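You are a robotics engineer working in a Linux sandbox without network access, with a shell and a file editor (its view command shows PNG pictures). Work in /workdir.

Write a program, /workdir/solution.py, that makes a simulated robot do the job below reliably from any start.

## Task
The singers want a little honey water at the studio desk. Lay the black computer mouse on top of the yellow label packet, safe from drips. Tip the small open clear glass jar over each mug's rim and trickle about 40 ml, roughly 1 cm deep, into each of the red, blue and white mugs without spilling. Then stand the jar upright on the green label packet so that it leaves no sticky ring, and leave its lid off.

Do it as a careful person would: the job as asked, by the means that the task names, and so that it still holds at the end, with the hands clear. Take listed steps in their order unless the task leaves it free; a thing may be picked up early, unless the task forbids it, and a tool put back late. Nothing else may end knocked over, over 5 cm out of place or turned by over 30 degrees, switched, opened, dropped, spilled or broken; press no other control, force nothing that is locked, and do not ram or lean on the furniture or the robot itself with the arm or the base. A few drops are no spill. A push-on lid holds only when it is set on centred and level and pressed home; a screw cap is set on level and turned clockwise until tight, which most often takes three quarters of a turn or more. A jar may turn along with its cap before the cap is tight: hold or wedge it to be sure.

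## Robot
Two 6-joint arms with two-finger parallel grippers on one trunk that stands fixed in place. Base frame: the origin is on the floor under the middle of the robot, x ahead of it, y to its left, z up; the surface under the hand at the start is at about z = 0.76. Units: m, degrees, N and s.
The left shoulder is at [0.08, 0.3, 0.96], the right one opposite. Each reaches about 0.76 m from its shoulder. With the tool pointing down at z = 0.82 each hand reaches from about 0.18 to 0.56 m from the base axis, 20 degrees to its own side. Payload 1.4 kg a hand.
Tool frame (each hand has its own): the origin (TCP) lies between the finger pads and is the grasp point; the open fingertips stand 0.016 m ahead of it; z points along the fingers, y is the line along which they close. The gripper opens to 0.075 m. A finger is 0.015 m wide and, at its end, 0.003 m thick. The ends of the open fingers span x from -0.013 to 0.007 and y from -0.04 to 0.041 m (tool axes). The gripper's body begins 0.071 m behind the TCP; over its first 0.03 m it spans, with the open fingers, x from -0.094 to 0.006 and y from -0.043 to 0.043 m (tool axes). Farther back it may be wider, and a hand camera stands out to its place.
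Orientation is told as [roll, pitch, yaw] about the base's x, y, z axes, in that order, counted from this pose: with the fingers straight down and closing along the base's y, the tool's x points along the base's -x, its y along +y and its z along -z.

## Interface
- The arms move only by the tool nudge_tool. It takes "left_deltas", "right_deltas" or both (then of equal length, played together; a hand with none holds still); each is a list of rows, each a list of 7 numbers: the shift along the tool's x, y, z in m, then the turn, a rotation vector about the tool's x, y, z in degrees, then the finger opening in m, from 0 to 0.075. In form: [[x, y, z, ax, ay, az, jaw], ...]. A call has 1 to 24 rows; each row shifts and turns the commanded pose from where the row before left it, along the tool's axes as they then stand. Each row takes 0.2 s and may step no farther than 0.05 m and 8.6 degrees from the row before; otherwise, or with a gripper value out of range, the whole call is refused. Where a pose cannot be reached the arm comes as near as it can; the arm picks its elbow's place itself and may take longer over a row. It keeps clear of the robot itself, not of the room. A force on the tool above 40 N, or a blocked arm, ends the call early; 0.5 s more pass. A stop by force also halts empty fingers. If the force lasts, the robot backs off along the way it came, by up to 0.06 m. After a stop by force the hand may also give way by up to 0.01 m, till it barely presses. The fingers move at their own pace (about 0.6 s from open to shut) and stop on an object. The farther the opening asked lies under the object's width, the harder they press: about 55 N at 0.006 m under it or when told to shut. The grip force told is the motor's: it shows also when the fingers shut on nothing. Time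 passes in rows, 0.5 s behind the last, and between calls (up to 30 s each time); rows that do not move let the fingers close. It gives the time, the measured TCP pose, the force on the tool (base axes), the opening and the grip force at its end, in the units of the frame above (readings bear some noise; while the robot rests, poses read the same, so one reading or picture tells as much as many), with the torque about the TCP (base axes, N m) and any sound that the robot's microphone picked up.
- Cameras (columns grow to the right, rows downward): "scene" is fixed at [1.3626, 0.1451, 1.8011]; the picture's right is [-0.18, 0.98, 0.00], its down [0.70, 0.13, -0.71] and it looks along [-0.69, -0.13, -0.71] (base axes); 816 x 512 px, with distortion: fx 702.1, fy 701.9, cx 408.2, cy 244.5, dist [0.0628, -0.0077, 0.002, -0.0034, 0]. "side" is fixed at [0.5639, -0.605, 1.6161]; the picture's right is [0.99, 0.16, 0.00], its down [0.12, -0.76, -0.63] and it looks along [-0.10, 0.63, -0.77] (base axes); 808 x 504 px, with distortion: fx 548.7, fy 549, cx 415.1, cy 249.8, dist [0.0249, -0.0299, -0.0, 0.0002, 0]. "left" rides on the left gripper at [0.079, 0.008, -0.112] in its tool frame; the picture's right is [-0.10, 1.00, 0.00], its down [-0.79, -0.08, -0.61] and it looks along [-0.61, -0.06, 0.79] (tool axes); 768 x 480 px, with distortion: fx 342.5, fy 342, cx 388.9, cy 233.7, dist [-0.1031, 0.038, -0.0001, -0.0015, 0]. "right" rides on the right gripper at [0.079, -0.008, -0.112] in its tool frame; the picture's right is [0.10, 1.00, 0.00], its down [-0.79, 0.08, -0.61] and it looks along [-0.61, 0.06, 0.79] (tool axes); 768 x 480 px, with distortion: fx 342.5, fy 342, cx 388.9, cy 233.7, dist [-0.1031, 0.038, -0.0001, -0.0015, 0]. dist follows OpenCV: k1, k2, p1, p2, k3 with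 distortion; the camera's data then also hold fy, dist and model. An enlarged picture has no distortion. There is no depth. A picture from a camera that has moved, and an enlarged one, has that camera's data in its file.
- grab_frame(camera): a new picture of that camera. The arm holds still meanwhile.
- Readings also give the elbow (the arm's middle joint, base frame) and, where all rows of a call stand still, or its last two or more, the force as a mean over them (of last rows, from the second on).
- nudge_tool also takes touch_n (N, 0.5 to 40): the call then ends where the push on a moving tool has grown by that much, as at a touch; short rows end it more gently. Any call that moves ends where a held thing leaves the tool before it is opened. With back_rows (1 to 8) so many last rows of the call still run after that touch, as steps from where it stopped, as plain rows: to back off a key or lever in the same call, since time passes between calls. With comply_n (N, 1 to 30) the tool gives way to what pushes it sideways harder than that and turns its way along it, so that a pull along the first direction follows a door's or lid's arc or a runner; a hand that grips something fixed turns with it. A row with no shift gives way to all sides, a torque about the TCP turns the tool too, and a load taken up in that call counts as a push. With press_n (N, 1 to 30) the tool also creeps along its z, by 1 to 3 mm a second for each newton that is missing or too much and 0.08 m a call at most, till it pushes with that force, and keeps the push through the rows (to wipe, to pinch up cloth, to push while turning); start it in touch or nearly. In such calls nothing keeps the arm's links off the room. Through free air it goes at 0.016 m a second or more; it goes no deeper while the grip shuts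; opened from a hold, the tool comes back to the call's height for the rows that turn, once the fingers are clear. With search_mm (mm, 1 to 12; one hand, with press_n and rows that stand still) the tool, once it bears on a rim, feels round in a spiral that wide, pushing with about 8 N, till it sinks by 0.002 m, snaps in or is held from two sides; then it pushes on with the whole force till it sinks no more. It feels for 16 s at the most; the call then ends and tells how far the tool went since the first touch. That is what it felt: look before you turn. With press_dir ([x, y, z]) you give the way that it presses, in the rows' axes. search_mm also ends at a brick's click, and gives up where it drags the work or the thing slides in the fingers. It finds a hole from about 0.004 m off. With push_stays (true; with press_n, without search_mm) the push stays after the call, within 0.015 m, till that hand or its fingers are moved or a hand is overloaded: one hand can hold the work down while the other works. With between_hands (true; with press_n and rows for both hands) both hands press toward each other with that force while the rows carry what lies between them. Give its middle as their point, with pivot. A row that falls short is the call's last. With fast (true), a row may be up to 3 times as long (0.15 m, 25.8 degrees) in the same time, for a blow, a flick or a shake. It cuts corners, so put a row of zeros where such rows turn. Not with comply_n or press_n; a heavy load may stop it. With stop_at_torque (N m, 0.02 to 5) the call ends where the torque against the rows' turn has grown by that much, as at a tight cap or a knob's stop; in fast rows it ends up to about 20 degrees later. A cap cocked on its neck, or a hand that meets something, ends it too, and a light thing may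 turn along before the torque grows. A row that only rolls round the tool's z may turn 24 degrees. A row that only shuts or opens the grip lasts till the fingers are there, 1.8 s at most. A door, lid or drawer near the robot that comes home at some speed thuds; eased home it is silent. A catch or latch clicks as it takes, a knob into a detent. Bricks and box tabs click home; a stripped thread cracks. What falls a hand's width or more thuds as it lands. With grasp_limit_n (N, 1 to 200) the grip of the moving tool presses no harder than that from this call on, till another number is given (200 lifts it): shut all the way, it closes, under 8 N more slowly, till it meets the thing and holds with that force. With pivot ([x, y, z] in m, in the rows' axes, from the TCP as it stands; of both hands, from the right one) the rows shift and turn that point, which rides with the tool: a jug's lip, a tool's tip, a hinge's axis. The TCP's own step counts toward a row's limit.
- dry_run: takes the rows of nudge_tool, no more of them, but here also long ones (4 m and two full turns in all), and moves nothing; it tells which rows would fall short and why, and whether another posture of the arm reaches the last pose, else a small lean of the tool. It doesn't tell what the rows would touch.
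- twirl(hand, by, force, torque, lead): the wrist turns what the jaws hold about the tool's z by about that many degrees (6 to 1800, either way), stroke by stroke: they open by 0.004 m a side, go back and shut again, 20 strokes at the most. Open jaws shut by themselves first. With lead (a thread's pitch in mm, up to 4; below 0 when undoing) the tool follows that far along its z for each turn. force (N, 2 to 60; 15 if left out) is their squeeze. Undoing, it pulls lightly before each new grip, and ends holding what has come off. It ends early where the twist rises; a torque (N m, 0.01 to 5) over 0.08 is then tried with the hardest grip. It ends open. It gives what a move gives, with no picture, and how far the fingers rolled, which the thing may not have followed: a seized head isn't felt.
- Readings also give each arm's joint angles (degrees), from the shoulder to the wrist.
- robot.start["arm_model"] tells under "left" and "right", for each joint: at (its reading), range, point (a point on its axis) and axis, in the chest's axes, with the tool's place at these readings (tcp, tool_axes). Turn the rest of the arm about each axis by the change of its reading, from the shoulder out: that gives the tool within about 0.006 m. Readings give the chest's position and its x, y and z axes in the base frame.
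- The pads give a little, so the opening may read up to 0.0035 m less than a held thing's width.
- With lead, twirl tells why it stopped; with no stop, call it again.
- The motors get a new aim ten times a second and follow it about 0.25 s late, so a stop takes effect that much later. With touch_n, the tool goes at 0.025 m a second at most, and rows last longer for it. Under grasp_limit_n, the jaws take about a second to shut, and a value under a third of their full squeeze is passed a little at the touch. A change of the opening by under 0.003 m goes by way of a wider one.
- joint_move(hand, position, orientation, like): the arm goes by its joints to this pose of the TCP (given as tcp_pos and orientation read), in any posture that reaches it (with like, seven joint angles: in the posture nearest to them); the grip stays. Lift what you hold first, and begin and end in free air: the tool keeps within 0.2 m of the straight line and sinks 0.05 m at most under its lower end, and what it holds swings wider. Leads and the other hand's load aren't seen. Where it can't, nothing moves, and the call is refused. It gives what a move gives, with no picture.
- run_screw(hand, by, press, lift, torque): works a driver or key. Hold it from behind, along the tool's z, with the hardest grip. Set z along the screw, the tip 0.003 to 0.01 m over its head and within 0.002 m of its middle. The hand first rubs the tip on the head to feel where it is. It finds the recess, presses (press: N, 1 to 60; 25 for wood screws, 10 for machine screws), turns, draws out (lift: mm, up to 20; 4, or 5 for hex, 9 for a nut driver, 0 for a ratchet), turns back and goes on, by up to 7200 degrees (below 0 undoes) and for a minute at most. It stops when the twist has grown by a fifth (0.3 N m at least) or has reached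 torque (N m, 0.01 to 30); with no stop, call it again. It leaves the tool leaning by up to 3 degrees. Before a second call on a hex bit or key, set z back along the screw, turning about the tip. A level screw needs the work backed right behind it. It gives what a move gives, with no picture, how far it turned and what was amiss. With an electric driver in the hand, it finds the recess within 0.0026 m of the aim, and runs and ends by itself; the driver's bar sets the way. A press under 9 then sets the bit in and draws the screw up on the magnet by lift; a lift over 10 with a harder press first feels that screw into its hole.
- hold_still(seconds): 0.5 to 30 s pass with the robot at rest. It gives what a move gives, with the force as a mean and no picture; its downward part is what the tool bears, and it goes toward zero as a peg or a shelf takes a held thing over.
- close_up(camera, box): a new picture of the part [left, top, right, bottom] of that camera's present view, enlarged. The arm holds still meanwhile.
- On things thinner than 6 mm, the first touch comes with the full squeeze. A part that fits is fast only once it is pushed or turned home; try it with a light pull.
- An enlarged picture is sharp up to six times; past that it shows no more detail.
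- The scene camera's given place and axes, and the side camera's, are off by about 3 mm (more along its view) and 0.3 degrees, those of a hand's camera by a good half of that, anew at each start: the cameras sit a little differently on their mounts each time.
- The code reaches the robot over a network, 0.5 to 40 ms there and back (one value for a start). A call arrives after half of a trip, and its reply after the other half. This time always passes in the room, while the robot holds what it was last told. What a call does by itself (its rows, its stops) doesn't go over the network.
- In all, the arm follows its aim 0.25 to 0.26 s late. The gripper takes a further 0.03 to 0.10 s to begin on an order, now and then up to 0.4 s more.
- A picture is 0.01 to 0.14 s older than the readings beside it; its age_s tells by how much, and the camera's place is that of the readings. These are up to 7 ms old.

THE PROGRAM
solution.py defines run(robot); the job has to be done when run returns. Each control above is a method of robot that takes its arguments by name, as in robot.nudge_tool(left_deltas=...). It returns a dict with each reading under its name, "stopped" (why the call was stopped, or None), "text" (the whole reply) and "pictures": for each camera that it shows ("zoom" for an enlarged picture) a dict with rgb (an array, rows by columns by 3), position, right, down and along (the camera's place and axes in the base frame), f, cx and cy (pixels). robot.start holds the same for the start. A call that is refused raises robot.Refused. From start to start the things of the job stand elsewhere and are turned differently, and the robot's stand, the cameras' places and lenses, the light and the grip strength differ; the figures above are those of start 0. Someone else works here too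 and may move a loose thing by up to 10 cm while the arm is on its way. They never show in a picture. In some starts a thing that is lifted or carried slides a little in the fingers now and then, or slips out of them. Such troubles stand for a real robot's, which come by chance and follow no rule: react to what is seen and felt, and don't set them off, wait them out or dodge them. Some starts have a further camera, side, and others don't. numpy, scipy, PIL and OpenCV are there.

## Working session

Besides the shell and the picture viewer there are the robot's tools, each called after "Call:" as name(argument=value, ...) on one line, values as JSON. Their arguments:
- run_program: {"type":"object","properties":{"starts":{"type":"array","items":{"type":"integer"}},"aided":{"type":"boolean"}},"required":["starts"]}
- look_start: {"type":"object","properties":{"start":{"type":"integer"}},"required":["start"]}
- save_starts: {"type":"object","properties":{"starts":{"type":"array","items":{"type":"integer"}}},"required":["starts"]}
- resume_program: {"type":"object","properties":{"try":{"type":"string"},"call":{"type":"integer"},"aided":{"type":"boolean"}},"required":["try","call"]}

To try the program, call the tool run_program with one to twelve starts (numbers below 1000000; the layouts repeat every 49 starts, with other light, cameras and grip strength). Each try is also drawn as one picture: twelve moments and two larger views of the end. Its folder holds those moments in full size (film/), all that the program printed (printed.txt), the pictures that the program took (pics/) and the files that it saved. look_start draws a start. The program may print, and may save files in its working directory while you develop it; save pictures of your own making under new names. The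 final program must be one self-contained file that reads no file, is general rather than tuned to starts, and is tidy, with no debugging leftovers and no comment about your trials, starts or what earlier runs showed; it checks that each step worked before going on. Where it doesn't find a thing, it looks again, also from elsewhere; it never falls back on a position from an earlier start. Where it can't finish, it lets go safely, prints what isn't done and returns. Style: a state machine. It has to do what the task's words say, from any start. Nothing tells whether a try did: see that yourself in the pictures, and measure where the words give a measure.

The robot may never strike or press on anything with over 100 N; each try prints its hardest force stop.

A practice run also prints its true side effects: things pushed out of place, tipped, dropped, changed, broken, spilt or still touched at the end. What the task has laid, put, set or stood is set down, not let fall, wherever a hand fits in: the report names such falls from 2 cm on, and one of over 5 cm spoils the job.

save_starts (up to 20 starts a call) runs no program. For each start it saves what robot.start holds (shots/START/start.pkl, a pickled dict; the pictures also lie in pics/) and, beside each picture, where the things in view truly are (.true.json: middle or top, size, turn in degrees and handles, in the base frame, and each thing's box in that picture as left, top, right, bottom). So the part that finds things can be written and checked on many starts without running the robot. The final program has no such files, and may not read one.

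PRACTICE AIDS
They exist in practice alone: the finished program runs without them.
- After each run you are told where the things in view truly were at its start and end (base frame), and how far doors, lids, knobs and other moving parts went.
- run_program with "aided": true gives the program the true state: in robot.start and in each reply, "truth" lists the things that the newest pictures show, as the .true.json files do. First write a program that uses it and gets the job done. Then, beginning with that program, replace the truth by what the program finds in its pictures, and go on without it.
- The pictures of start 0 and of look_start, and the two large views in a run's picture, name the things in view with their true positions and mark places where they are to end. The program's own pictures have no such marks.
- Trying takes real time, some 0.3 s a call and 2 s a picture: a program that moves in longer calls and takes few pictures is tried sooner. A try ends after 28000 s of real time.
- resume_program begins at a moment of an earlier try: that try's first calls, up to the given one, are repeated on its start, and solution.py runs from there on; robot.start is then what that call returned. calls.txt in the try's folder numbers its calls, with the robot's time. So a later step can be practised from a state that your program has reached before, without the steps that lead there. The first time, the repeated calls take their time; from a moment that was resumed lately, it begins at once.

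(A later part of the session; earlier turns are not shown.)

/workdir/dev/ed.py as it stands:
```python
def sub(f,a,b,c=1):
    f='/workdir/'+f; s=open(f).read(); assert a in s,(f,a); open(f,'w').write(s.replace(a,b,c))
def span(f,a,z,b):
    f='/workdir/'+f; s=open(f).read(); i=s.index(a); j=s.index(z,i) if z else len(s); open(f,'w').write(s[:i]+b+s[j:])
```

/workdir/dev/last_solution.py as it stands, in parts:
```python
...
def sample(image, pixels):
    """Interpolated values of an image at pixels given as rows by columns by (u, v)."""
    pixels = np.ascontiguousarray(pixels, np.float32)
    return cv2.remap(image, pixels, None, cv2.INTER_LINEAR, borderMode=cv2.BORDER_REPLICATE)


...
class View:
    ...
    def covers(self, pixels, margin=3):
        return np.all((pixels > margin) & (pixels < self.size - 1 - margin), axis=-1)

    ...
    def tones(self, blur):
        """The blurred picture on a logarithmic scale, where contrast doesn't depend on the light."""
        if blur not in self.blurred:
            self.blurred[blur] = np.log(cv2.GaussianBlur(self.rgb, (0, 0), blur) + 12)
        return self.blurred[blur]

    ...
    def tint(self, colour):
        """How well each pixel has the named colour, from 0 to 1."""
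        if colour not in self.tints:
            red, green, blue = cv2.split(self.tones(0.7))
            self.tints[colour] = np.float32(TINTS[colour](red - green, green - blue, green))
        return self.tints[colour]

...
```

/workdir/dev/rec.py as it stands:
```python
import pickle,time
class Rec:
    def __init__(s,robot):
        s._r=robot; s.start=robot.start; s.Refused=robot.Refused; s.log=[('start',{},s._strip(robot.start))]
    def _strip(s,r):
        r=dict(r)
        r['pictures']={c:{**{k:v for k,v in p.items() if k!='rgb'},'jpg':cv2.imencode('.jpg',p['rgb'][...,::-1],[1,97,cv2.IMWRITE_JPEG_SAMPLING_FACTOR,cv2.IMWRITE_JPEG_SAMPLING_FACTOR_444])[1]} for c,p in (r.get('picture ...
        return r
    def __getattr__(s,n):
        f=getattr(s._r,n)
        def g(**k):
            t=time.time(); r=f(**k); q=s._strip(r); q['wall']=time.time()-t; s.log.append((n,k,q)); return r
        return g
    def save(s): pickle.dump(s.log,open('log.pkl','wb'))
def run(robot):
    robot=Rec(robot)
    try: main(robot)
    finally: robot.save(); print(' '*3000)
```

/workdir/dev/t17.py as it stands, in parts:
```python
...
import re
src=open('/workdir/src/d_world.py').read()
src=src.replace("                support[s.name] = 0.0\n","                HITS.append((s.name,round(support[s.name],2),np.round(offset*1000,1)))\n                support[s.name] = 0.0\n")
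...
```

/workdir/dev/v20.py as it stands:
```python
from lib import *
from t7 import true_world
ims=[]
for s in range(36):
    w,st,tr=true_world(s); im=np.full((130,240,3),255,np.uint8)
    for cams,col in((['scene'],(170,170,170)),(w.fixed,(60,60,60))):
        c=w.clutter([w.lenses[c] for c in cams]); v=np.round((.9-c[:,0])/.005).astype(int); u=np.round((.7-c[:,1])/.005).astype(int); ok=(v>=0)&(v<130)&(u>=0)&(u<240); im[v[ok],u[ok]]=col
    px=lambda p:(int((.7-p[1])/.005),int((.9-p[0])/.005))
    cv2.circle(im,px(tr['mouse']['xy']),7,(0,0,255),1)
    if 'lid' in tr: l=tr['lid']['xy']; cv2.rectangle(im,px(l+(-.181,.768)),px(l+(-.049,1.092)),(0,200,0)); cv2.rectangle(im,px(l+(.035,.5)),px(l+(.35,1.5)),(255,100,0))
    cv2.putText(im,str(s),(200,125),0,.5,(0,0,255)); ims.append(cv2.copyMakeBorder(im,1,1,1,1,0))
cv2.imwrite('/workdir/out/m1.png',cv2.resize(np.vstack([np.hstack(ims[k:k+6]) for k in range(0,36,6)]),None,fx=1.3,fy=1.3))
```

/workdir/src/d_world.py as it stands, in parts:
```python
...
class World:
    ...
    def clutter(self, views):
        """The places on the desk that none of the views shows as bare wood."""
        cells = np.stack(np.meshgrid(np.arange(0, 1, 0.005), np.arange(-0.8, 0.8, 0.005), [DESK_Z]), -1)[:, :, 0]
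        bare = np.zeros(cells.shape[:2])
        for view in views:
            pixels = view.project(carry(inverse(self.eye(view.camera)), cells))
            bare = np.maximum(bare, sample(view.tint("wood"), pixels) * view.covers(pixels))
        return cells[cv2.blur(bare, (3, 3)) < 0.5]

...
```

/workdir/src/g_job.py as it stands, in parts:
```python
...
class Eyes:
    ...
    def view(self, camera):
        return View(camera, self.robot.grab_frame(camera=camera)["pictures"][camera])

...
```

View /workdir/out/m1.png

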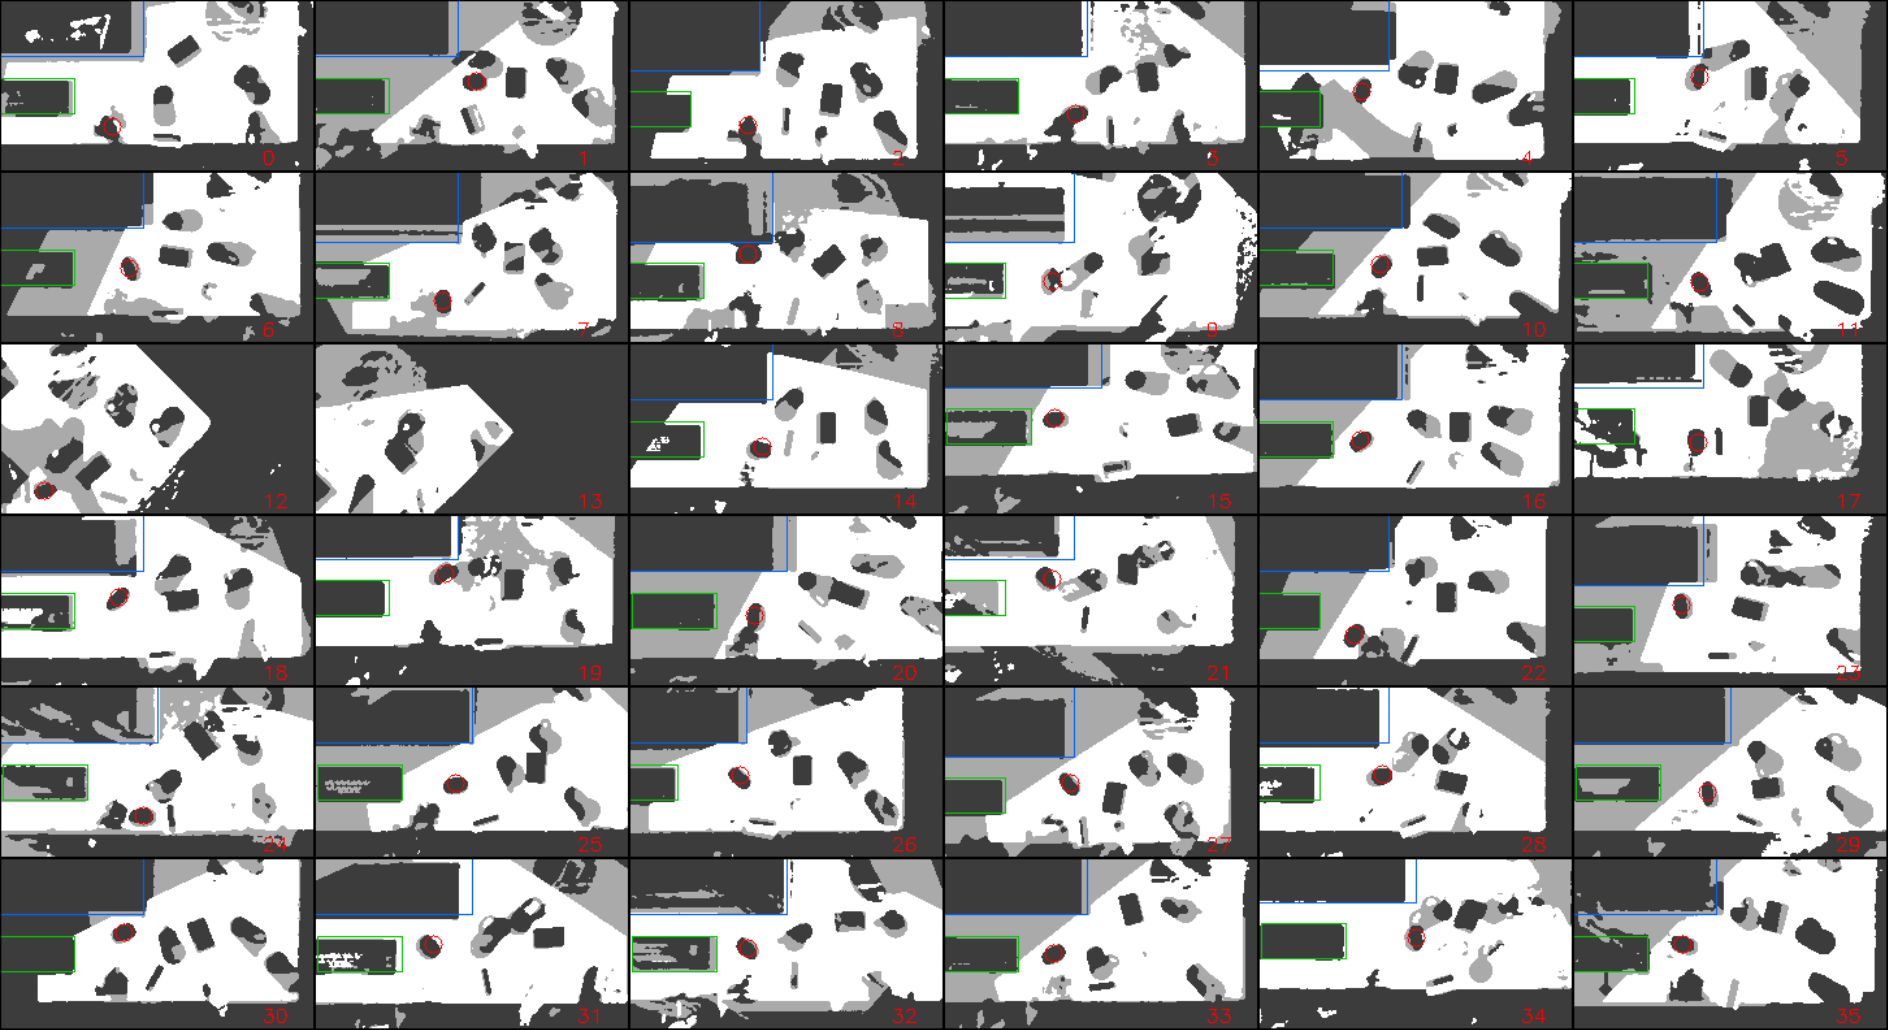

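```bash
cd /workdir/dev && python3 - <<'E'
from ed import *
sub('src/d_world.py','''            bare = np.maximum(bare, sample(view.tint("wood"), pixels) * view.covers(pixels))
''','''            wood = (sample(view.tint("wood"), pixels) > 0.5) & view.covers(pixels)
            warmth = sample(view.tones(0.7), pixels) @ [1, 0, -1]
            if wood.any():
                bare[wood & (warmth > 0.7 * np.median(warmth[wood]))] = 1
''')
E
cd ..; python3 dev/v20.py;  (timeout 570 python3 dev/t22.py 1 "range(0,18)" & timeout 570 python3 dev/t22.py 2 "range(18,36)"; wait)
```

```text
19 1 left cost 17.7 dip 45 kb 52 piano 19 [0.68 0.2 ] 21
23 3 left cost 7.2 dip 60 kb 99 piano 4 [0.58 0.22] 174
23 5 left cost 5.9 dip 55 kb 34 piano 0 [0.59 0.29] 6
8 0 left cost 5.4 dip 55 kb 31 piano -3 [0.59 0.24] 4
8 1 left cost 6.7 dip 55 kb 32 piano -6 [0.59 0.24] -180
8 2 left cost 7.5 dip 55 kb 33 piano -2 [0.59 0.24] -2
27 5 left cost 2.6 dip 65 kb 99 piano 11 [0.57 0.24] 21
15 4 left cost 2.9 dip 55 kb 11 piano 61 [0.66 0.31] -91
96 3 485.9044487476349
108 1 510.9751558303833
```

View /workdir/out/m1.png

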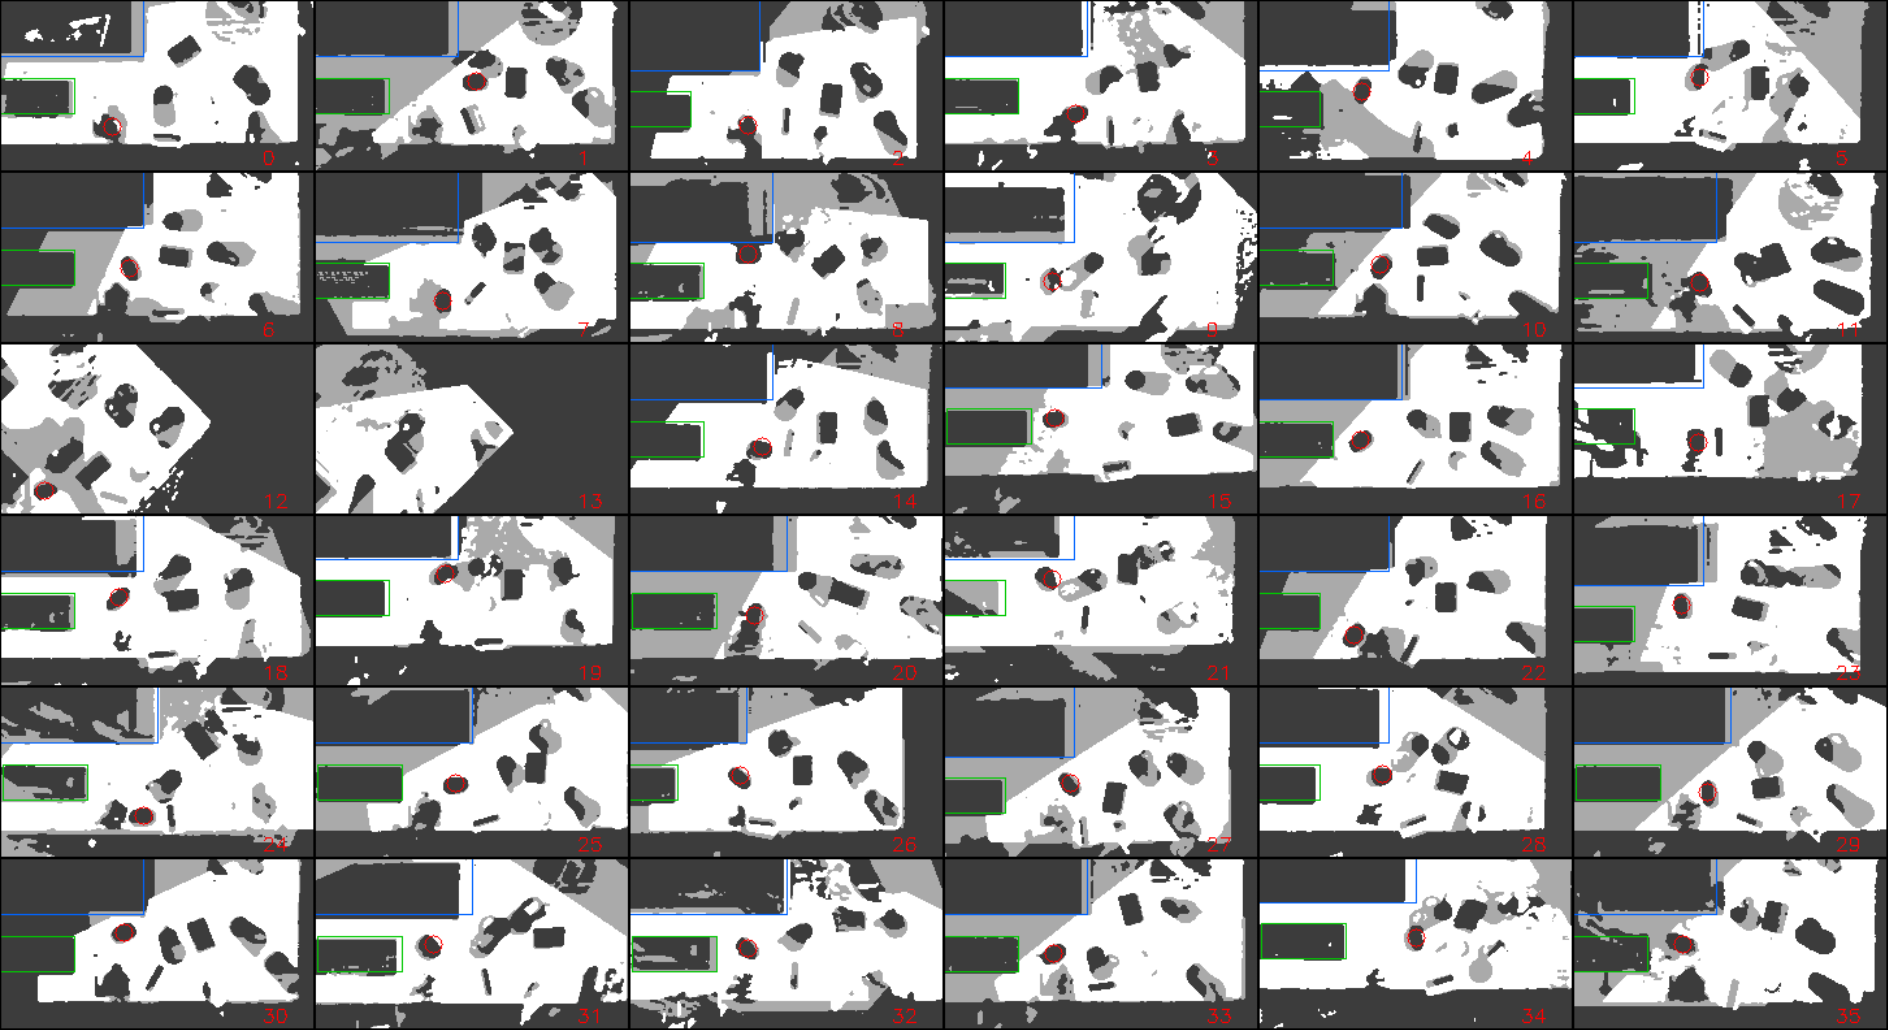

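```bash
cd /workdir; ls; ls -la src; wc -l src/*.py; cat dev/mk.sh; cat dev/j1.py
```

```text
dev
out
pics
runs
shots
solution.py
src
src_bak012
src_bak017
start0
total 100
drwxr-xr-x  2 agent agent  4096 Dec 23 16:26 .
drwxr-xr-x 11 agent agent  4096 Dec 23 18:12 ..
-rw-r--r--  1 agent agent  3232 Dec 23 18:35 _head.py
-rw-r--r--  1 agent agent  6614 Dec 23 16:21 a_geometry.py
-rw-r--r--  1 agent agent 13151 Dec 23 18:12 b_shapes.py
-rw-r--r--  1 agent agent  5685 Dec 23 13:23 c_view.py
-rw-r--r--  1 agent agent 23628 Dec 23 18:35 d_world.py
-rw-r--r--  1 agent agent  4010 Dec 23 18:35 e_arm.py
-rw-r--r--  1 agent agent 11227 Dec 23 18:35 f_plan.py
-rw-r--r--  1 agent agent 15890 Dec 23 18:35 g_job.py
   65 src/_head.py
  151 src/a_geometry.py
  245 src/b_shapes.py
  114 src/c_view.py
  429 src/d_world.py
   80 src/e_arm.py
  186 src/f_plan.py
  366 src/g_job.py
 1636 total
#!/bin/bash
cd /workdir; LC_ALL=C; cat src/*.py dev/rec.py "$@" > solution.py; python3 -c "import ast;ast.parse(open('solution.py').read())"
import copy
DROP=2
AB=dict(zip(SHAPES,'1 2 3 g y m j'.split()))
def main(robot):
    np.set_printoptions(precision=1,suppress=True,linewidth=190)
    if DROP and int(abs(robot.start['pictures']['scene']['position'][0])*1e4)%DROP==0:
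        robot.start=dict(robot.start); robot.start['pictures']={c:p for c,p in robot.start['pictures'].items() if c!='side'}; robot.log[0][2]['pictures'].pop('side',0); print('NO SIDE')
    job=Job(robot); w=job.world; N=lambda:len(robot.log)-1
    def snap(): robot.log[-1][2].setdefault('w',copy.deepcopy({k:(v.__dict__ if k=='belief' else v) for k,v in w.__dict__.items() if k not in('lenses','chains') and not callable(v)}))
    def wrap_(o,n,after=None,before=None):
        f=getattr(o,n)
        def g(*a,**k):
            if before: before(*a,**k)
            r=f(*a,**k)
            if after: after(r,*a,**k)
            return r
        setattr(o,n,g)
    def err():
        o=''
        for n,t in(('jar','honey jar'),('mouse','computer mouse')):
            if n in w.anchors and w.holders[n]:
                o+=' lean %.1f'%(lean_of(w.pose(n))/DEG)
                for x in robot.log[-1][2].get('truth') or []:
                    if x['name']==t: o+=f" true {x['tilt']} {(carry(w.pose(n),np.array([[0,0,SHAPES[n].height/2]]))[0]-x['centre'])*1000}"
        return o
    for s in 'rise survey decide take pour set_down recover give_up'.split():
        wrap_(job,s,before=lambda s=s:print('==',s,N(),job.hand,job.name,job.round))
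    def obs(r,v,names):
        print(' ',N(),robot.log[-1][0][0],v.camera[:2],' '.join(f'{AB[k]}:{x*100:.0f}' for k,x in r.items()),err())
    wrap_(w,'observe',obs,lambda *a:snap())
    def g(n): G=w.grip(n); return f'{G[:3,3]*1000} dip {np.arcsin(-G[2,2])/DEG:.1f}'
    wrap_(w,'follow_slide',lambda r,v:print(' ',N(),'slide',v.camera,r,g('jar'),err()),lambda *a:snap())
    wrap_(w,'search',lambda r,v,n,c:print(' ',N(),'search',v.camera,AB[n],[(int(s*100),*[int(x*1000) for x in p[:3,3]]) for s,p in r]),lambda *a:snap())
    for h,a in job.arms.items():
        def rep(_,poses,weight=None,h=h):
            r=robot.log[-1][2]; e=to_step(inverse(poses[-1])@w.tool(h))
            print(N(),h[0].upper(),r['time'],(poses[-1][:3,3]*1000).astype(int),'e',(w.tool(h)-poses[-1])[:3,3]*1000,'%.1f'%(np.linalg.norm(e[3:])/DEG),'o%.1f'%(r[h+'_opening']*1000),'F%.0f'%np.linalg.norm(r[h+'_ft_force']),r.get('sound') or '')
        wrap_(a,'follow',rep)
    wrap_(job.planner,'plan_mouse',lambda r,*a:print('plan mouse %.1f'%r[0],r[1],r[2] is not None and np.arcsin([-r[2][2,2],r[2][2,1],r[2][1,1]])/DEG))
    wrap_(job.planner,'plan_jar',lambda r,*a:print('plan jar %.1f'%r[0],r[1],round(r[2][2,3]*1000),r[3],r[4]))
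    done=[]
    def mugs(tag):
        if tag in done: return
        done.append(tag)
        for c in w.fixed:
            for col in SERVING_ORDER:
                if len(w.anchors)==7 and job.eyes.zoom(c,w.mug(col)): snap(); robot.log[-1][2]['mug']=(tag,col)
    wrap_(job,'decide',before=lambda:mugs('before'))
    job.run(); print({k:round(float(v)) for k,v in job.served.items()}); mugs('after')
```

```bash
cd /workdir; cat src/_head.py src/a_geometry.py src/b_shapes.py
```

```text
"""Lays the mouse on the yellow packet, pours honey water into three mugs, stands the jar on the green packet.

A Kalman filter fits outline models of the things to the pictures of all cameras, and so learns both
where the things are and how far the arms truly are from their readings. A planner picks grips and
pouring poses with room to spare, and a state machine (Job) carries the steps out and checks them.
"""
from collections import namedtuple
from enum import Enum, auto

import cv2
import numpy as np
from scipy.linalg import block_diag
from scipy.spatial import KDTree
from scipy.spatial.transform import Rotation

X, Y, Z = 0, 1, 2
DEG = np.pi / 180
HANDS = ("left", "right")
DESK_Z = 0.76

# The job.
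SERVING_ORDER = ("red", "blue", "white")
PORTION = 40.0  # ml
LEAST_PORTION = 30.0
NEWTON_PER_ML = 0.0098
GOALS = {"mouse": "yellow packet", "jar": "green packet"}
MOST_SETBACKS = 9

# Standard deviations of what the readings and the cameras' data get wrong.
FIXED_MOUNT_ERROR = np.array([0.003, 0.003, 0.006, 0.3 * DEG, 0.3 * DEG, 0.3 * DEG])
HAND_MOUNT_ERROR = np.array([0.0015, 0.0015, 0.002, 0.17 * DEG, 0.17 * DEG, 0.17 * DEG])
ARM_ERRORS = {"offset": np.full(6, 2.2 * DEG), "play": np.full(6, 0.7 * DEG),
              "flex": np.array([0.2, 0.2, 0.2, 0.6, 0.6, 0.6]) * DEG}  # flex: for each N m of load
PLAY_TRAVEL = 30 * DEG  # the joints' play is new after so much travel

# The arms.
OPEN = 0.075
LEAST_HOLD = 0.03  # fingers that are closer than this are empty
FRICTION = np.array([0.17, 0.55, 0.38, 0.37, 0.25, 0.23]) * DEG  # by so much a moving joint trails at least
LOAD_FRICTION = 0.15 * DEG  # and by so much more for each N m of load
STIFFNESS = np.array([80.0, 80.0, 80.0, 10.0, 10.0, 10.0])  # of the joints, N m a radian
LEAST_ELBOW = 13 * DEG
BEND = np.array([0, -0.49, 1, -0.51, 0, 0])  # bends the elbow so that the tool only draws in
LINK_BALLS = [np.array([(x, 0, 0, 0.05) for x in (0.07, 0.135, 0.2, 0.264)]),
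              np.array([(0.06, 0, 0.045, 0.045), (0.11, 0, 0.035, 0.04), (0.16, 0, 0.022, 0.04),
                        (0.21, 0, 0.01, 0.04), (0.252, 0, 0, 0.048)]),
              np.array([(0.035, 0, 0.05, 0.04), (0.074, 0, 0.06, 0.044)])]
IN_GRIP = np.array([1, 0, 1, 0, 1, 0])  # the shifts and turns, in tool axes, that the jaws leave a thing

# The ways of the hands.
CRUISE_Z = DESK_Z + 0.127  # hands and loads travel above this height
BACK = 0.045  # an open hand comes and goes along its fingers for this far
NEAR_ENOUGH = np.array([0.004, 0.002, 0.004, 2 * DEG, 2 * DEG, 2 * DEG])  # in tool axes
PARKED = 50 * DEG  # outward swing of an arm that is out of the way
LOOKOUTS = np.array([50, -10, 85, 20, -25]) * DEG  # outward swings from which the desk is searched

# A thin stream creeps down the outside of the glass, so a portion is started and cut off briskly:
# the jar is tipped beyond the angle at which it would hold what is to stay in it, for a set time.
OVERSHOOT = 5.9 * DEG
POISE = 5 * DEG  # before that, the jar waits so far short of running over
TIPPING = (0.25, 0.55, 0.8, 0.97, 1, 1)  # share of the way from there, row by row
RIGHTING = np.array([7, 15, 23, 30, 35, 38]) * DEG
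RIM_GAP = 0.012  # between the rims and the lowest point of jar and hand


# ----------------------------------------------------------------------------------------------
# Geometry. A pose is a 4 x 4 matrix; most helpers also take stacks of them.
# ----------------------------------------------------------------------------------------------

def unit(v):
    return v / np.maximum(np.linalg.norm(v, axis=-1, keepdims=True), 1e-12)


def wrap(angle):
    return (angle + np.pi) % (2 * np.pi) - np.pi


def shift(x=0.0, y=0.0, z=0.0):
    offset = np.stack(np.broadcast_arrays(x, y, z), -1)
    pose = np.tile(np.eye(4), offset.shape[:-1] + (1, 1))
    pose[..., :3, 3] = offset
    return pose


def spin(axis, angle):
    """The pose that turns by angle about the axis X, Y or Z."""
    angle = np.asarray(angle, float)
    i, j = (axis + 1) % 3, (axis + 2) % 3
    pose = np.tile(np.eye(4), angle.shape + (1, 1))
    pose[..., i, i] = pose[..., j, j] = np.cos(angle)
    pose[..., j, i] = np.sin(angle)
    pose[..., i, j] = -pose[..., j, i]
    return pose


def inverse(pose):
    result = pose.copy()
    result[..., :3, :3] = np.swapaxes(pose[..., :3, :3], -1, -2)
    result[..., :3, 3:] = -result[..., :3, :3] @ pose[..., :3, 3:]
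    return result


def carry(pose, points):
    """Points given in the frame of pose, told in the outer frame."""
    return points @ np.swapaxes(pose[..., :3, :3], -1, -2) + pose[..., None, :3, 3]


def from_step(step):
    """The pose for a shift and a rotation vector."""
    pose = np.eye(4)
    pose[:3, :3] = cv2.Rodrigues(np.array(step[3:], float))[0]
    pose[:3, 3] = step[:3]
    return pose


def to_step(pose):
    return np.r_[pose[:3, 3], Rotation.from_matrix(pose[:3, :3]).as_rotvec()]


def apart(first, last, length, angle):
    """How many steps of this length and angle lie between two poses."""
    step = to_step(inverse(first) @ last)
    return max(np.linalg.norm(step[:3]) / length, np.linalg.norm(step[3:]) / angle)


def between(first, last, steps):
    """Evenly spaced poses on the straight way from first (left out) to last."""
    step, count = to_step(inverse(first) @ last), max(1, int(np.ceil(steps)))
    return np.array([first @ from_step(step * k / count) for k in range(1, count + 1)])


def pointing(heading, dip):
    """The tool's turn with level jaws and the fingers pointing dip below the given heading."""
    return spin(Z, heading) @ spin(Y, np.asarray(dip) + np.pi / 2)


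def lean_of(pose):
    return np.arccos(np.clip(pose[..., 2, 2], -1, 1))


def grid(*ranges):
    """All combinations of the given values, one flat array for each range."""
    return [axis.ravel() for axis in np.meshgrid(*ranges, indexing="ij")]


class Chain:
    """Kinematics of one arm. Joints: swing, shoulder, elbow, wrist dip, wrist swing, roll."""

    def __init__(self, model, chest):
        used = [0, 1, 3, 4, 5, 6]
        points = (np.array(model["point"]) + chest)[used]
        axes = np.array(model["axis"])[used]
        tool = shift(*(np.array(model["tcp"]) + chest))
        tool[:3, :3] = Rotation.from_matrix(np.array(model["tool_axes"]).T).as_matrix()
        wrist = points[5] + axes[5] * ((points[4] - points[5]) @ axes[5])
        self.foot = np.r_[points[0][:2], points[1][2]]
        self.lengths = np.linalg.norm(np.diff([self.foot, *points[1:4], wrist], axis=0), axis=1)
        self.wrist = carry(inverse(tool), wrist[None])[0]
        offsets = self.solve(tool)[0] - np.radians(model["at"])[used]
        offsets[[0, 4, 5]] = 0, -np.pi / 2, 0
        self.limits = np.radians(model["range"])[used] + offsets[:, None] + [DEG, -DEG]
        self.limits[2, 0] = LEAST_ELBOW

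    def frames(self, joints):
        """The frames of shoulder, elbow, both wrist joints and the tool; links run along x."""
        q, lengths = np.moveaxis(np.asarray(joints), -1, 0), self.lengths
        shoulder = shift(*self.foot) @ spin(Z, q[0]) @ shift(lengths[0]) @ spin(Y, q[1])
        elbow = shoulder @ shift(lengths[1]) @ spin(Y, q[2])
        dip = elbow @ shift(lengths[2]) @ spin(Y, q[3])
        swing = dip @ shift(lengths[3]) @ spin(Z, q[4])
        tool = swing @ spin(X, q[5]) @ spin(Y, np.pi / 2) @ shift(*-self.wrist)
        return shoulder, elbow, dip, swing, tool

    def tool(self, joints):
        return self.frames(joints)[-1]

    def levers(self, joints, point):
        """The torque on each joint for a newton of weight at a point of the tool."""
        heights = carry(self.tool(joints + 1e-5 * np.eye(7, 6)), point[None])[:, 0, 2]
        return (heights[6] - heights[:6]) / 1e-5

    def solve(self, pose):
        """Joint angles for a tool pose, and the reach that is left over (below 0: too far)."""
        offset, upper, fore, link = self.lengths
        wrist = carry(pose, self.wrist[None])[..., 0, :] - self.foot
        swing = np.arctan2(wrist[..., 1], wrist[..., 0])
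        local = spin(Z, -swing) @ pose
        dip = np.arctan2(-local[..., 2, 2], local[..., 0, 2])
        aside = np.arcsin(np.clip(local[..., 1, 2], -1, 1))
        roll = np.arctan2(local[..., 1, 0], local[..., 1, 1])
        out = np.hypot(wrist[..., 0], wrist[..., 1]) - offset - link * np.cos(dip)
        up = wrist[..., 2] + link * np.sin(dip)
        span = np.hypot(out, up)
        elbow = np.arccos(np.clip((span ** 2 - upper ** 2 - fore ** 2) / (2 * upper * fore), -1, 1))
        shoulder = -np.arctan2(up, out) - np.arctan2(fore * np.sin(elbow), upper + fore * np.cos(elbow))
        joints = np.stack([swing, shoulder, elbow, wrap(dip - shoulder - elbow), aside, roll], -1)
        return joints, upper + fore - span

    def confine(self, joints):
        """The nearest joint angles within the limits."""
        return np.clip(joints + BEND * max(LEAST_ELBOW - joints[2], 0), *self.limits.T)

    def drawn_in(self, poses):
        """Poses moved toward the arm's foot as far as it takes to keep the elbow bent, and by how much."""
        joints, spare = self.solve(poses)
        inward = np.maximum(np.maximum(0.4 * (0.024 - spare), 0.005 - spare), 0)
        return shift(-inward * np.cos(joints[..., 0]), -inward * np.sin(joints[..., 0])) @ poses, inward

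    def sweep(self, first, last, steps):
        """Poses from first (left out) to last on which the wrist goes round the arm's foot."""
        swings = self.solve(np.array([first, last]))[0][:, 0]
        ends = spin(Z, -swings) @ shift(*-self.foot) @ np.array([first, last]) @ shift(*self.wrist)
        way = between(*ends, max(steps, abs(swings[1] - swings[0]) / (4 * DEG), apart(*ends, 0.02, 7 * DEG)))
        return shift(*self.foot) @ spin(Z, np.linspace(*swings, len(way) + 1)[1:]) @ way @ shift(*-self.wrist)


# ----------------------------------------------------------------------------------------------
# The things. Each has its origin in the middle of its underside. An outline is a pair of arrays:
# the points at which an eye sees edges, and the directions of those edges.
# ----------------------------------------------------------------------------------------------

def join(*outlines):
    return tuple(np.vstack(part) for part in zip(*outlines))


def line(start, end, spacing=0.004):
    start, end = np.array(start, float), np.array(end, float)
    count = max(1, round(np.linalg.norm(end - start) / spacing))
    share = (np.arange(count)[:, None] + 0.5) / count
    return start + (end - start) * share, np.tile(unit(end - start), (count, 1))


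def arc(radius, height, middle=0.0, half_angle=np.pi, spacing=0.004):
    count = max(2, round(2 * half_angle * radius / spacing))
    angle = middle + half_angle * ((2 * np.arange(count) + 1) / count - 1)
    cos, sin, zero = np.cos(angle), np.sin(angle), np.zeros(count)
    return np.stack([radius * cos, radius * sin, zero + height], 1), np.stack([-sin, cos, zero], 1)


def bearing(vector):
    return np.arctan2(vector[..., 1], vector[..., 0])


def flanks(eye, lower, upper):
    """Both side edges of a cone between two rings, each given as (radius, height)."""
    (r0, z0), (r1, z1) = lower, upper
    radius_at_eye = r0 + (r1 - r0) * (eye[2] - z0) / (z1 - z0)
    half_angle = np.arccos(np.clip(radius_at_eye / max(np.hypot(*eye[:2]), 1e-6), -1, 1))
    return join(*[line([r0 * np.cos(a), r0 * np.sin(a), z0], [r1 * np.cos(a), r1 * np.sin(a), z1])
                  for a in (bearing(eye) - half_angle, bearing(eye) + half_angle)])


def tube_edge(eye, outline, radius):
    """One edge of a round tube that runs along an outline; the radius's sign picks the side."""
    points, tangents = outline
    return points + radius * unit(np.cross(tangents, eye - points)), tangents


def prism_distance(aside, height, bottom, top):
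    """Distance from an upright prism, given the distance from its ground plan."""
    above = np.maximum(height - top, bottom - height)
    return np.hypot(np.maximum(aside, 0), np.maximum(above, 0)) + np.minimum(np.maximum(aside, above), 0)


def box_distance(points, low, high):
    outside = np.maximum(points - np.asarray(high), np.asarray(low) - points)
    return np.linalg.norm(np.maximum(outside, 0), axis=-1) + np.minimum(outside.max(axis=-1), 0)


class Mug:
    radius, height, extent = 0.039, 0.095, 0.08
    turns, least_tint, tint_weight, least_support = [0.0], 0.3, 0.3, 0.62
    handle_turns = spin(Z, np.arange(0, 360, 8) * DEG)
    handle = [(0.046, 0, 0.0785), (0.053, 0, 0.0805), (0.061, 0, 0.077), (0.068, 0, 0.068), (0.0715, 0, 0.057),
              (0.071, 0, 0.046), (0.066, 0, 0.035), (0.059, 0, 0.025), (0.05, 0, 0.019), (0.044, 0, 0.017)]

    def outline(self, eye):
        near = bearing(eye)
        return join(flanks(eye, (self.radius, 0.008), (self.radius, 0.088)),
                    arc(self.radius, 0.003, near, 1.3),
                    tube_edge(eye, arc(0.038, 0.0935, near + np.pi, 1.7), 0.0016),
                    tube_edge(eye, arc(0.038, 0.0935, near, 1.5), -0.0016))

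    def handle_outline(self, eye):
        core = join(*[line(a, b) for a, b in zip(self.handle, self.handle[1:])])
        points, tangents = join(tube_edge(eye, core, 0.0055), tube_edge(eye, core, -0.0055))
        probes = points[:, None] + unit(eye - points)[:, None] * np.arange(0, 0.15, 0.005)[:, None]
        shown = ((np.hypot(probes[..., 0], probes[..., 1]) > self.radius) | (probes[..., 2] > self.height)).all(1)
        return points[shown], tangents[shown]

    def skin(self, eye):
        """Points of the mouth, through which every mug shows its white inside."""
        return np.vstack([arc(radius, self.height, spacing=0.012)[0] for radius in (0.014, 0.03)])

    def glaze(self, eye):
        """Points of the outside: the rim's bead, and the wall."""
        wall = [arc(self.radius, z, bearing(eye), 1.1, 0.012)[0] for z in np.linspace(0.012, 0.088, 6)]
        return np.vstack([arc(0.0396, 0.0935, bearing(eye), 1.4, 0.003)[0], *wall])

    def far_wall(self, eye):
        """Rows of points, from the bottom up, on the part of the inside that a portion wets."""
        return np.array([arc(0.0358, z, bearing(-eye), 0.35, 0.0008)[0] for z in np.arange(0.006, 0.026, 0.0005)])

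    def distance(self, points):
        body = prism_distance(np.hypot(points[..., 0], points[..., 1]) - 0.04, points[..., 2], 0, self.height)
        loop = np.hypot(points[..., 0] - 0.044, np.maximum(np.abs(points[..., 2] - 0.052) - 0.004, 0)) - 0.033
        return np.minimum(body, prism_distance(loop, points[..., 1], -0.007, 0.007))


class Packet:
    half, height, extent = np.array([0.055, 0.035]), 0.02, 0.066
    turns, least_tint, tint_weight, least_support = np.arange(0, 360, 6) * DEG, 0.15, 0.5, 0.78

    def outline(self, eye):
        corners = self.half * [(1, 1), (-1, 1), (-1, -1), (1, -1)]
        facing = [eye[0] > self.half[0], eye[1] > self.half[1], -eye[0] > self.half[0], -eye[1] > self.half[1]]
        parts = [line([-0.052, y, self.height], [0.052, y, self.height]) for y in (-0.0203, 0.0067)]
        for k in range(4):
            parts.append(line([*corners[k - 1], self.height], [*corners[k], self.height], 0.008 if facing[k] else 0.004))
            if facing[k]:
                parts.append(line([*corners[k - 1], 0], [*corners[k], 0], 0.008))
            if facing[k] != facing[k - 3]:
                parts.append(line([*corners[k], 0], [*corners[k], self.height]))
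        return join(*parts)

    def skin(self, eye):
        return np.vstack([line([-0.053, y, self.height], [0.053, y, self.height], 0.009)[0]
                          for y in (-0.031, -0.025, 0.031)])

    def distance(self, points):
        return box_distance(points, [*-self.half, 0], [*self.half, self.height])


class Mouse:
    width, height, extent = 0.065, 0.035, 0.05
    weight, balance = 0.9, 0.014
    touch = 0.005  # it holds only at its very foot, so the fingertips aim this far under the desk's top
    turns, least_tint, tint_weight, least_support = np.arange(0, 180, 12) * DEG, 0.6, 0.3, 0.62
    rings = [(0.0327, 0.0484, 0.001), (0.0314, 0.0469, 0.015), (0.0231, 0.0351, 0.027), (0.01, 0.0166, 0.033)]

    def __init__(self):
        circle = arc(1.0, 0, spacing=0.13)[0][:, :2]
        plan = np.sign(circle) * np.abs(circle) ** 0.85
        self.vertices = np.vstack([np.c_[plan * (a, b), np.full(len(plan), z)] for a, b, z in self.rings])
        self.balls = np.c_[self.vertices[::3], np.zeros(len(self.vertices[::3]))]

    def outline(self, eye):
        across = unit(np.cross(eye, [0.1, 0.2, 1]))
        rays = self.vertices - eye
        flat = rays @ np.stack([across, np.cross(unit(eye), across)], 1) / (rays @ unit(eye))[:, None]
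        hull = cv2.convexHull(np.float32(1000 * flat), returnPoints=False).ravel()
        loop = np.r_[hull, hull[0]]
        way = np.r_[0, np.cumsum(np.linalg.norm(np.diff(flat[loop], axis=0), axis=1))]
        marks = np.stack([np.interp(np.linspace(0, way[-1], 73), way, axis) for axis in self.vertices[loop].T], 1)
        return (marks[1:] + marks[:-1]) / 2, unit(np.diff(marks, axis=0))

    def skin(self, eye):
        rim = self.outline(eye)[0][::4]
        return np.vstack([rim.mean(0) + share * (rim - rim.mean(0)) for share in (0.55, 0.85)])

    def distance(self, points):
        aside = np.hypot(points[..., 0], np.maximum(np.abs(points[..., 1]) - 0.016, 0)) - 0.033
        slope = 0.75 * aside + 0.66 * (points[..., 2] - 0.018)
        return np.maximum(prism_distance(aside, points[..., 2], 0, self.height), slope)


class Jar:
    radius, height, extent = 0.035, 0.096, 0.036
    width, lip_radius, highest_grip, neck = 0.07, 0.026, 0.0625, 0.088
    weight, balance, touch = 1.67, 0.037, 0.0
    turns, least_tint, tint_weight, least_support = [0.0], 0.0, 0.1, 0.62
    inside = [(0.0323, 0.005), (0.0323, 0.065), (0.0245, 0.08), (0.0245, 0.096)]
    full_level = 0.0545

    def __init__(self):
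        rings = [(0.035, 0.002), (0.035, 0.024), (0.035, 0.046), (0.035, 0.066), (0.029, 0.082), (0.028, 0.095)]
        points = np.vstack([arc(radius, z, spacing=0.018)[0] for radius, z in rings])
        self.balls = np.c_[points, np.zeros(len(points))]
        self.full = 1e6 * np.pi * self.inside[0][0] ** 2 * (self.full_level - self.inside[0][1])
        self.tilts = np.arange(30, 100) * DEG
        self.capacities = np.array([self.capacity(tilt) for tilt in self.tilts])

    def capacity(self, tilt):
        """The millilitres that stay in the tilted jar."""
        radii, heights = np.transpose(self.inside)
        z = np.linspace(heights[0], heights[-1], 200)
        radius = np.interp(z, heights, radii)
        wet = np.clip(((heights[-1] - z) / np.tan(tilt) - radii[-1]) / radius, -1, 1)
        return 1e6 * np.ptp(z) * np.mean(radius ** 2 * (np.arccos(-wet) + wet * np.sqrt(1 - wet ** 2)))

    def brim_tilt(self, content):
        """The tilt at which so many millilitres reach the lip."""
        return np.interp(-content, -self.capacities, self.tilts)

    def outline(self, eye):
        near = bearing(eye)
        return join(flanks(eye, (self.radius, 0.007), (self.radius, 0.063)),
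                    flanks(eye, (0.0342, 0.067), (0.028, 0.079)),
                    flanks(eye, (0.027, 0.083), (0.0272, 0.095)),
                    arc(0.034, 0.0035, near, 1.3),
                    tube_edge(eye, arc(0.0255, 0.0945, near + np.pi, 1.6), 0.0013),
                    arc(0.0255, 0.0955, near, 1.3),
                    arc(0.0283, 0.0812, near, 1.5))

    def skin(self, eye):
        return np.vstack([arc(self.radius, z, bearing(eye), 1.1, 0.015)[0] for z in (0.015, 0.03, 0.045, 0.06)])

    def distance(self, points):
        radius = np.hypot(points[..., 0], points[..., 1])
        return np.minimum(prism_distance(radius - self.radius, points[..., 2], 0, 0.072),
                          prism_distance(radius - 0.029, points[..., 2], 0, self.height))


class Gripper:
    """The hand in the tool frame. A finger's y is counted outward from its pad."""
    pad_edge = np.array([(0.0052, 0, 0.0144), (-0.0038, 0, 0.0145), (-0.0192, 0, -0.0027), (-0.0342, 0, -0.0272)])
    back_edge = np.array([(0.0043, 0.0038, 0.0177), (0.0043, 0.0081, -0.007), (0.0043, 0.0111, -0.0152),
                          (0.0043, 0.0252, -0.0481)])
    ribs = [[(0.006, 0.002, 0.016), (0.006, 0.008, -0.009), (0.006, 0.026, -0.05), (0.006, 0.026, -0.072)],
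            [(-0.005, 0.002, 0.016), (-0.02, 0.003, -0.003), (-0.05, 0.013, -0.045), (-0.09, 0.026, -0.06)],
            [(0.006, 0, 0.004), (0.006, 0, -0.06)], [(-0.02, 0.026, -0.064), (-0.09, 0.026, -0.072)]]
    body = [*[(x, y, -0.075, 0.014) for x in (-0.082, -0.056, -0.03, -0.006) for y in (-0.034, -0.011, 0.011, 0.034)],
            (-0.044, 0, -0.105, 0.034), (-0.044, 0, -0.135, 0.034), (-0.044, 0, -0.166, 0.036),
            (0.0, 0, -0.128, 0.012), (0.022, 0, -0.128, 0.012), (0.044, 0, -0.128, 0.012),
            (0.064, 0, -0.126, 0.014), (0.086, -0.008, -0.121, 0.021), (0.086, 0.008, -0.121, 0.021)]

    @staticmethod
    def both_sides(points, opening):
        return [(np.asarray(points) + [0, opening / 2, 0]) * [1, side, 1] for side in (-1, 1)]

    def outline(self, opening):
        edges = self.both_sides(self.pad_edge, opening) + self.both_sides(self.back_edge, opening)
        return join(*[line(a, b, 0.003) for edge in edges for a, b in zip(edge, edge[1:])])

    def crests(self, opening):
        """Points along the fingers' edges that lie nearest to the mouth of a held jar."""
        ribs = self.both_sides(self.ribs[1], opening)
        return join(*[line(a, b) for rib in ribs for a, b in zip(rib, rib[1:])])[0]

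    def pieces(self, opening):
        """Convex pieces that together block the hand camera's view."""
        root = [(-0.07, 0, -0.07), (0.006, 0, -0.07), (0.006, 0.028, -0.068), (-0.09, 0.028, -0.08)]
        plate = np.stack(grid([-0.09, 0.006], [-0.05, 0.05], [-0.12, -0.062]), 1)
        return [*self.both_sides([*self.pad_edge[:3], *self.back_edge[:2]], opening),
                *self.both_sides([*self.pad_edge[2:], *self.back_edge[1:], *root], opening), plate]

    def balls(self, opening):
        """Balls (x, y, z, radius) that stand for the hand when clearances are worked out."""
        finger = [np.linspace(a, b, 1 + int(np.linalg.norm(np.subtract(a, b)) / 0.02), endpoint=False)
                  for rib in self.ribs for a, b in zip(rib, rib[1:] + rib[-1:])]
        points = np.vstack(self.both_sides(np.vstack(finger), opening))
        return np.vstack([np.c_[points, np.zeros(len(points))], self.body])


MUG, PACKET, MOUSE, JAR, GRIPPER = Mug(), Packet(), Mouse(), Jar(), Gripper()
MUGS = ["first mug", "second mug", "third mug"]
SHAPES = {**dict.fromkeys(MUGS, MUG), "green packet": PACKET, "yellow packet": PACKET, "mouse": MOUSE, "jar": JAR}
SKINS = {**dict.fromkeys(MUGS, "white"), "green packet": "green", "yellow packet": "yellow",
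         "mouse": "black", "jar": "wood"}
```

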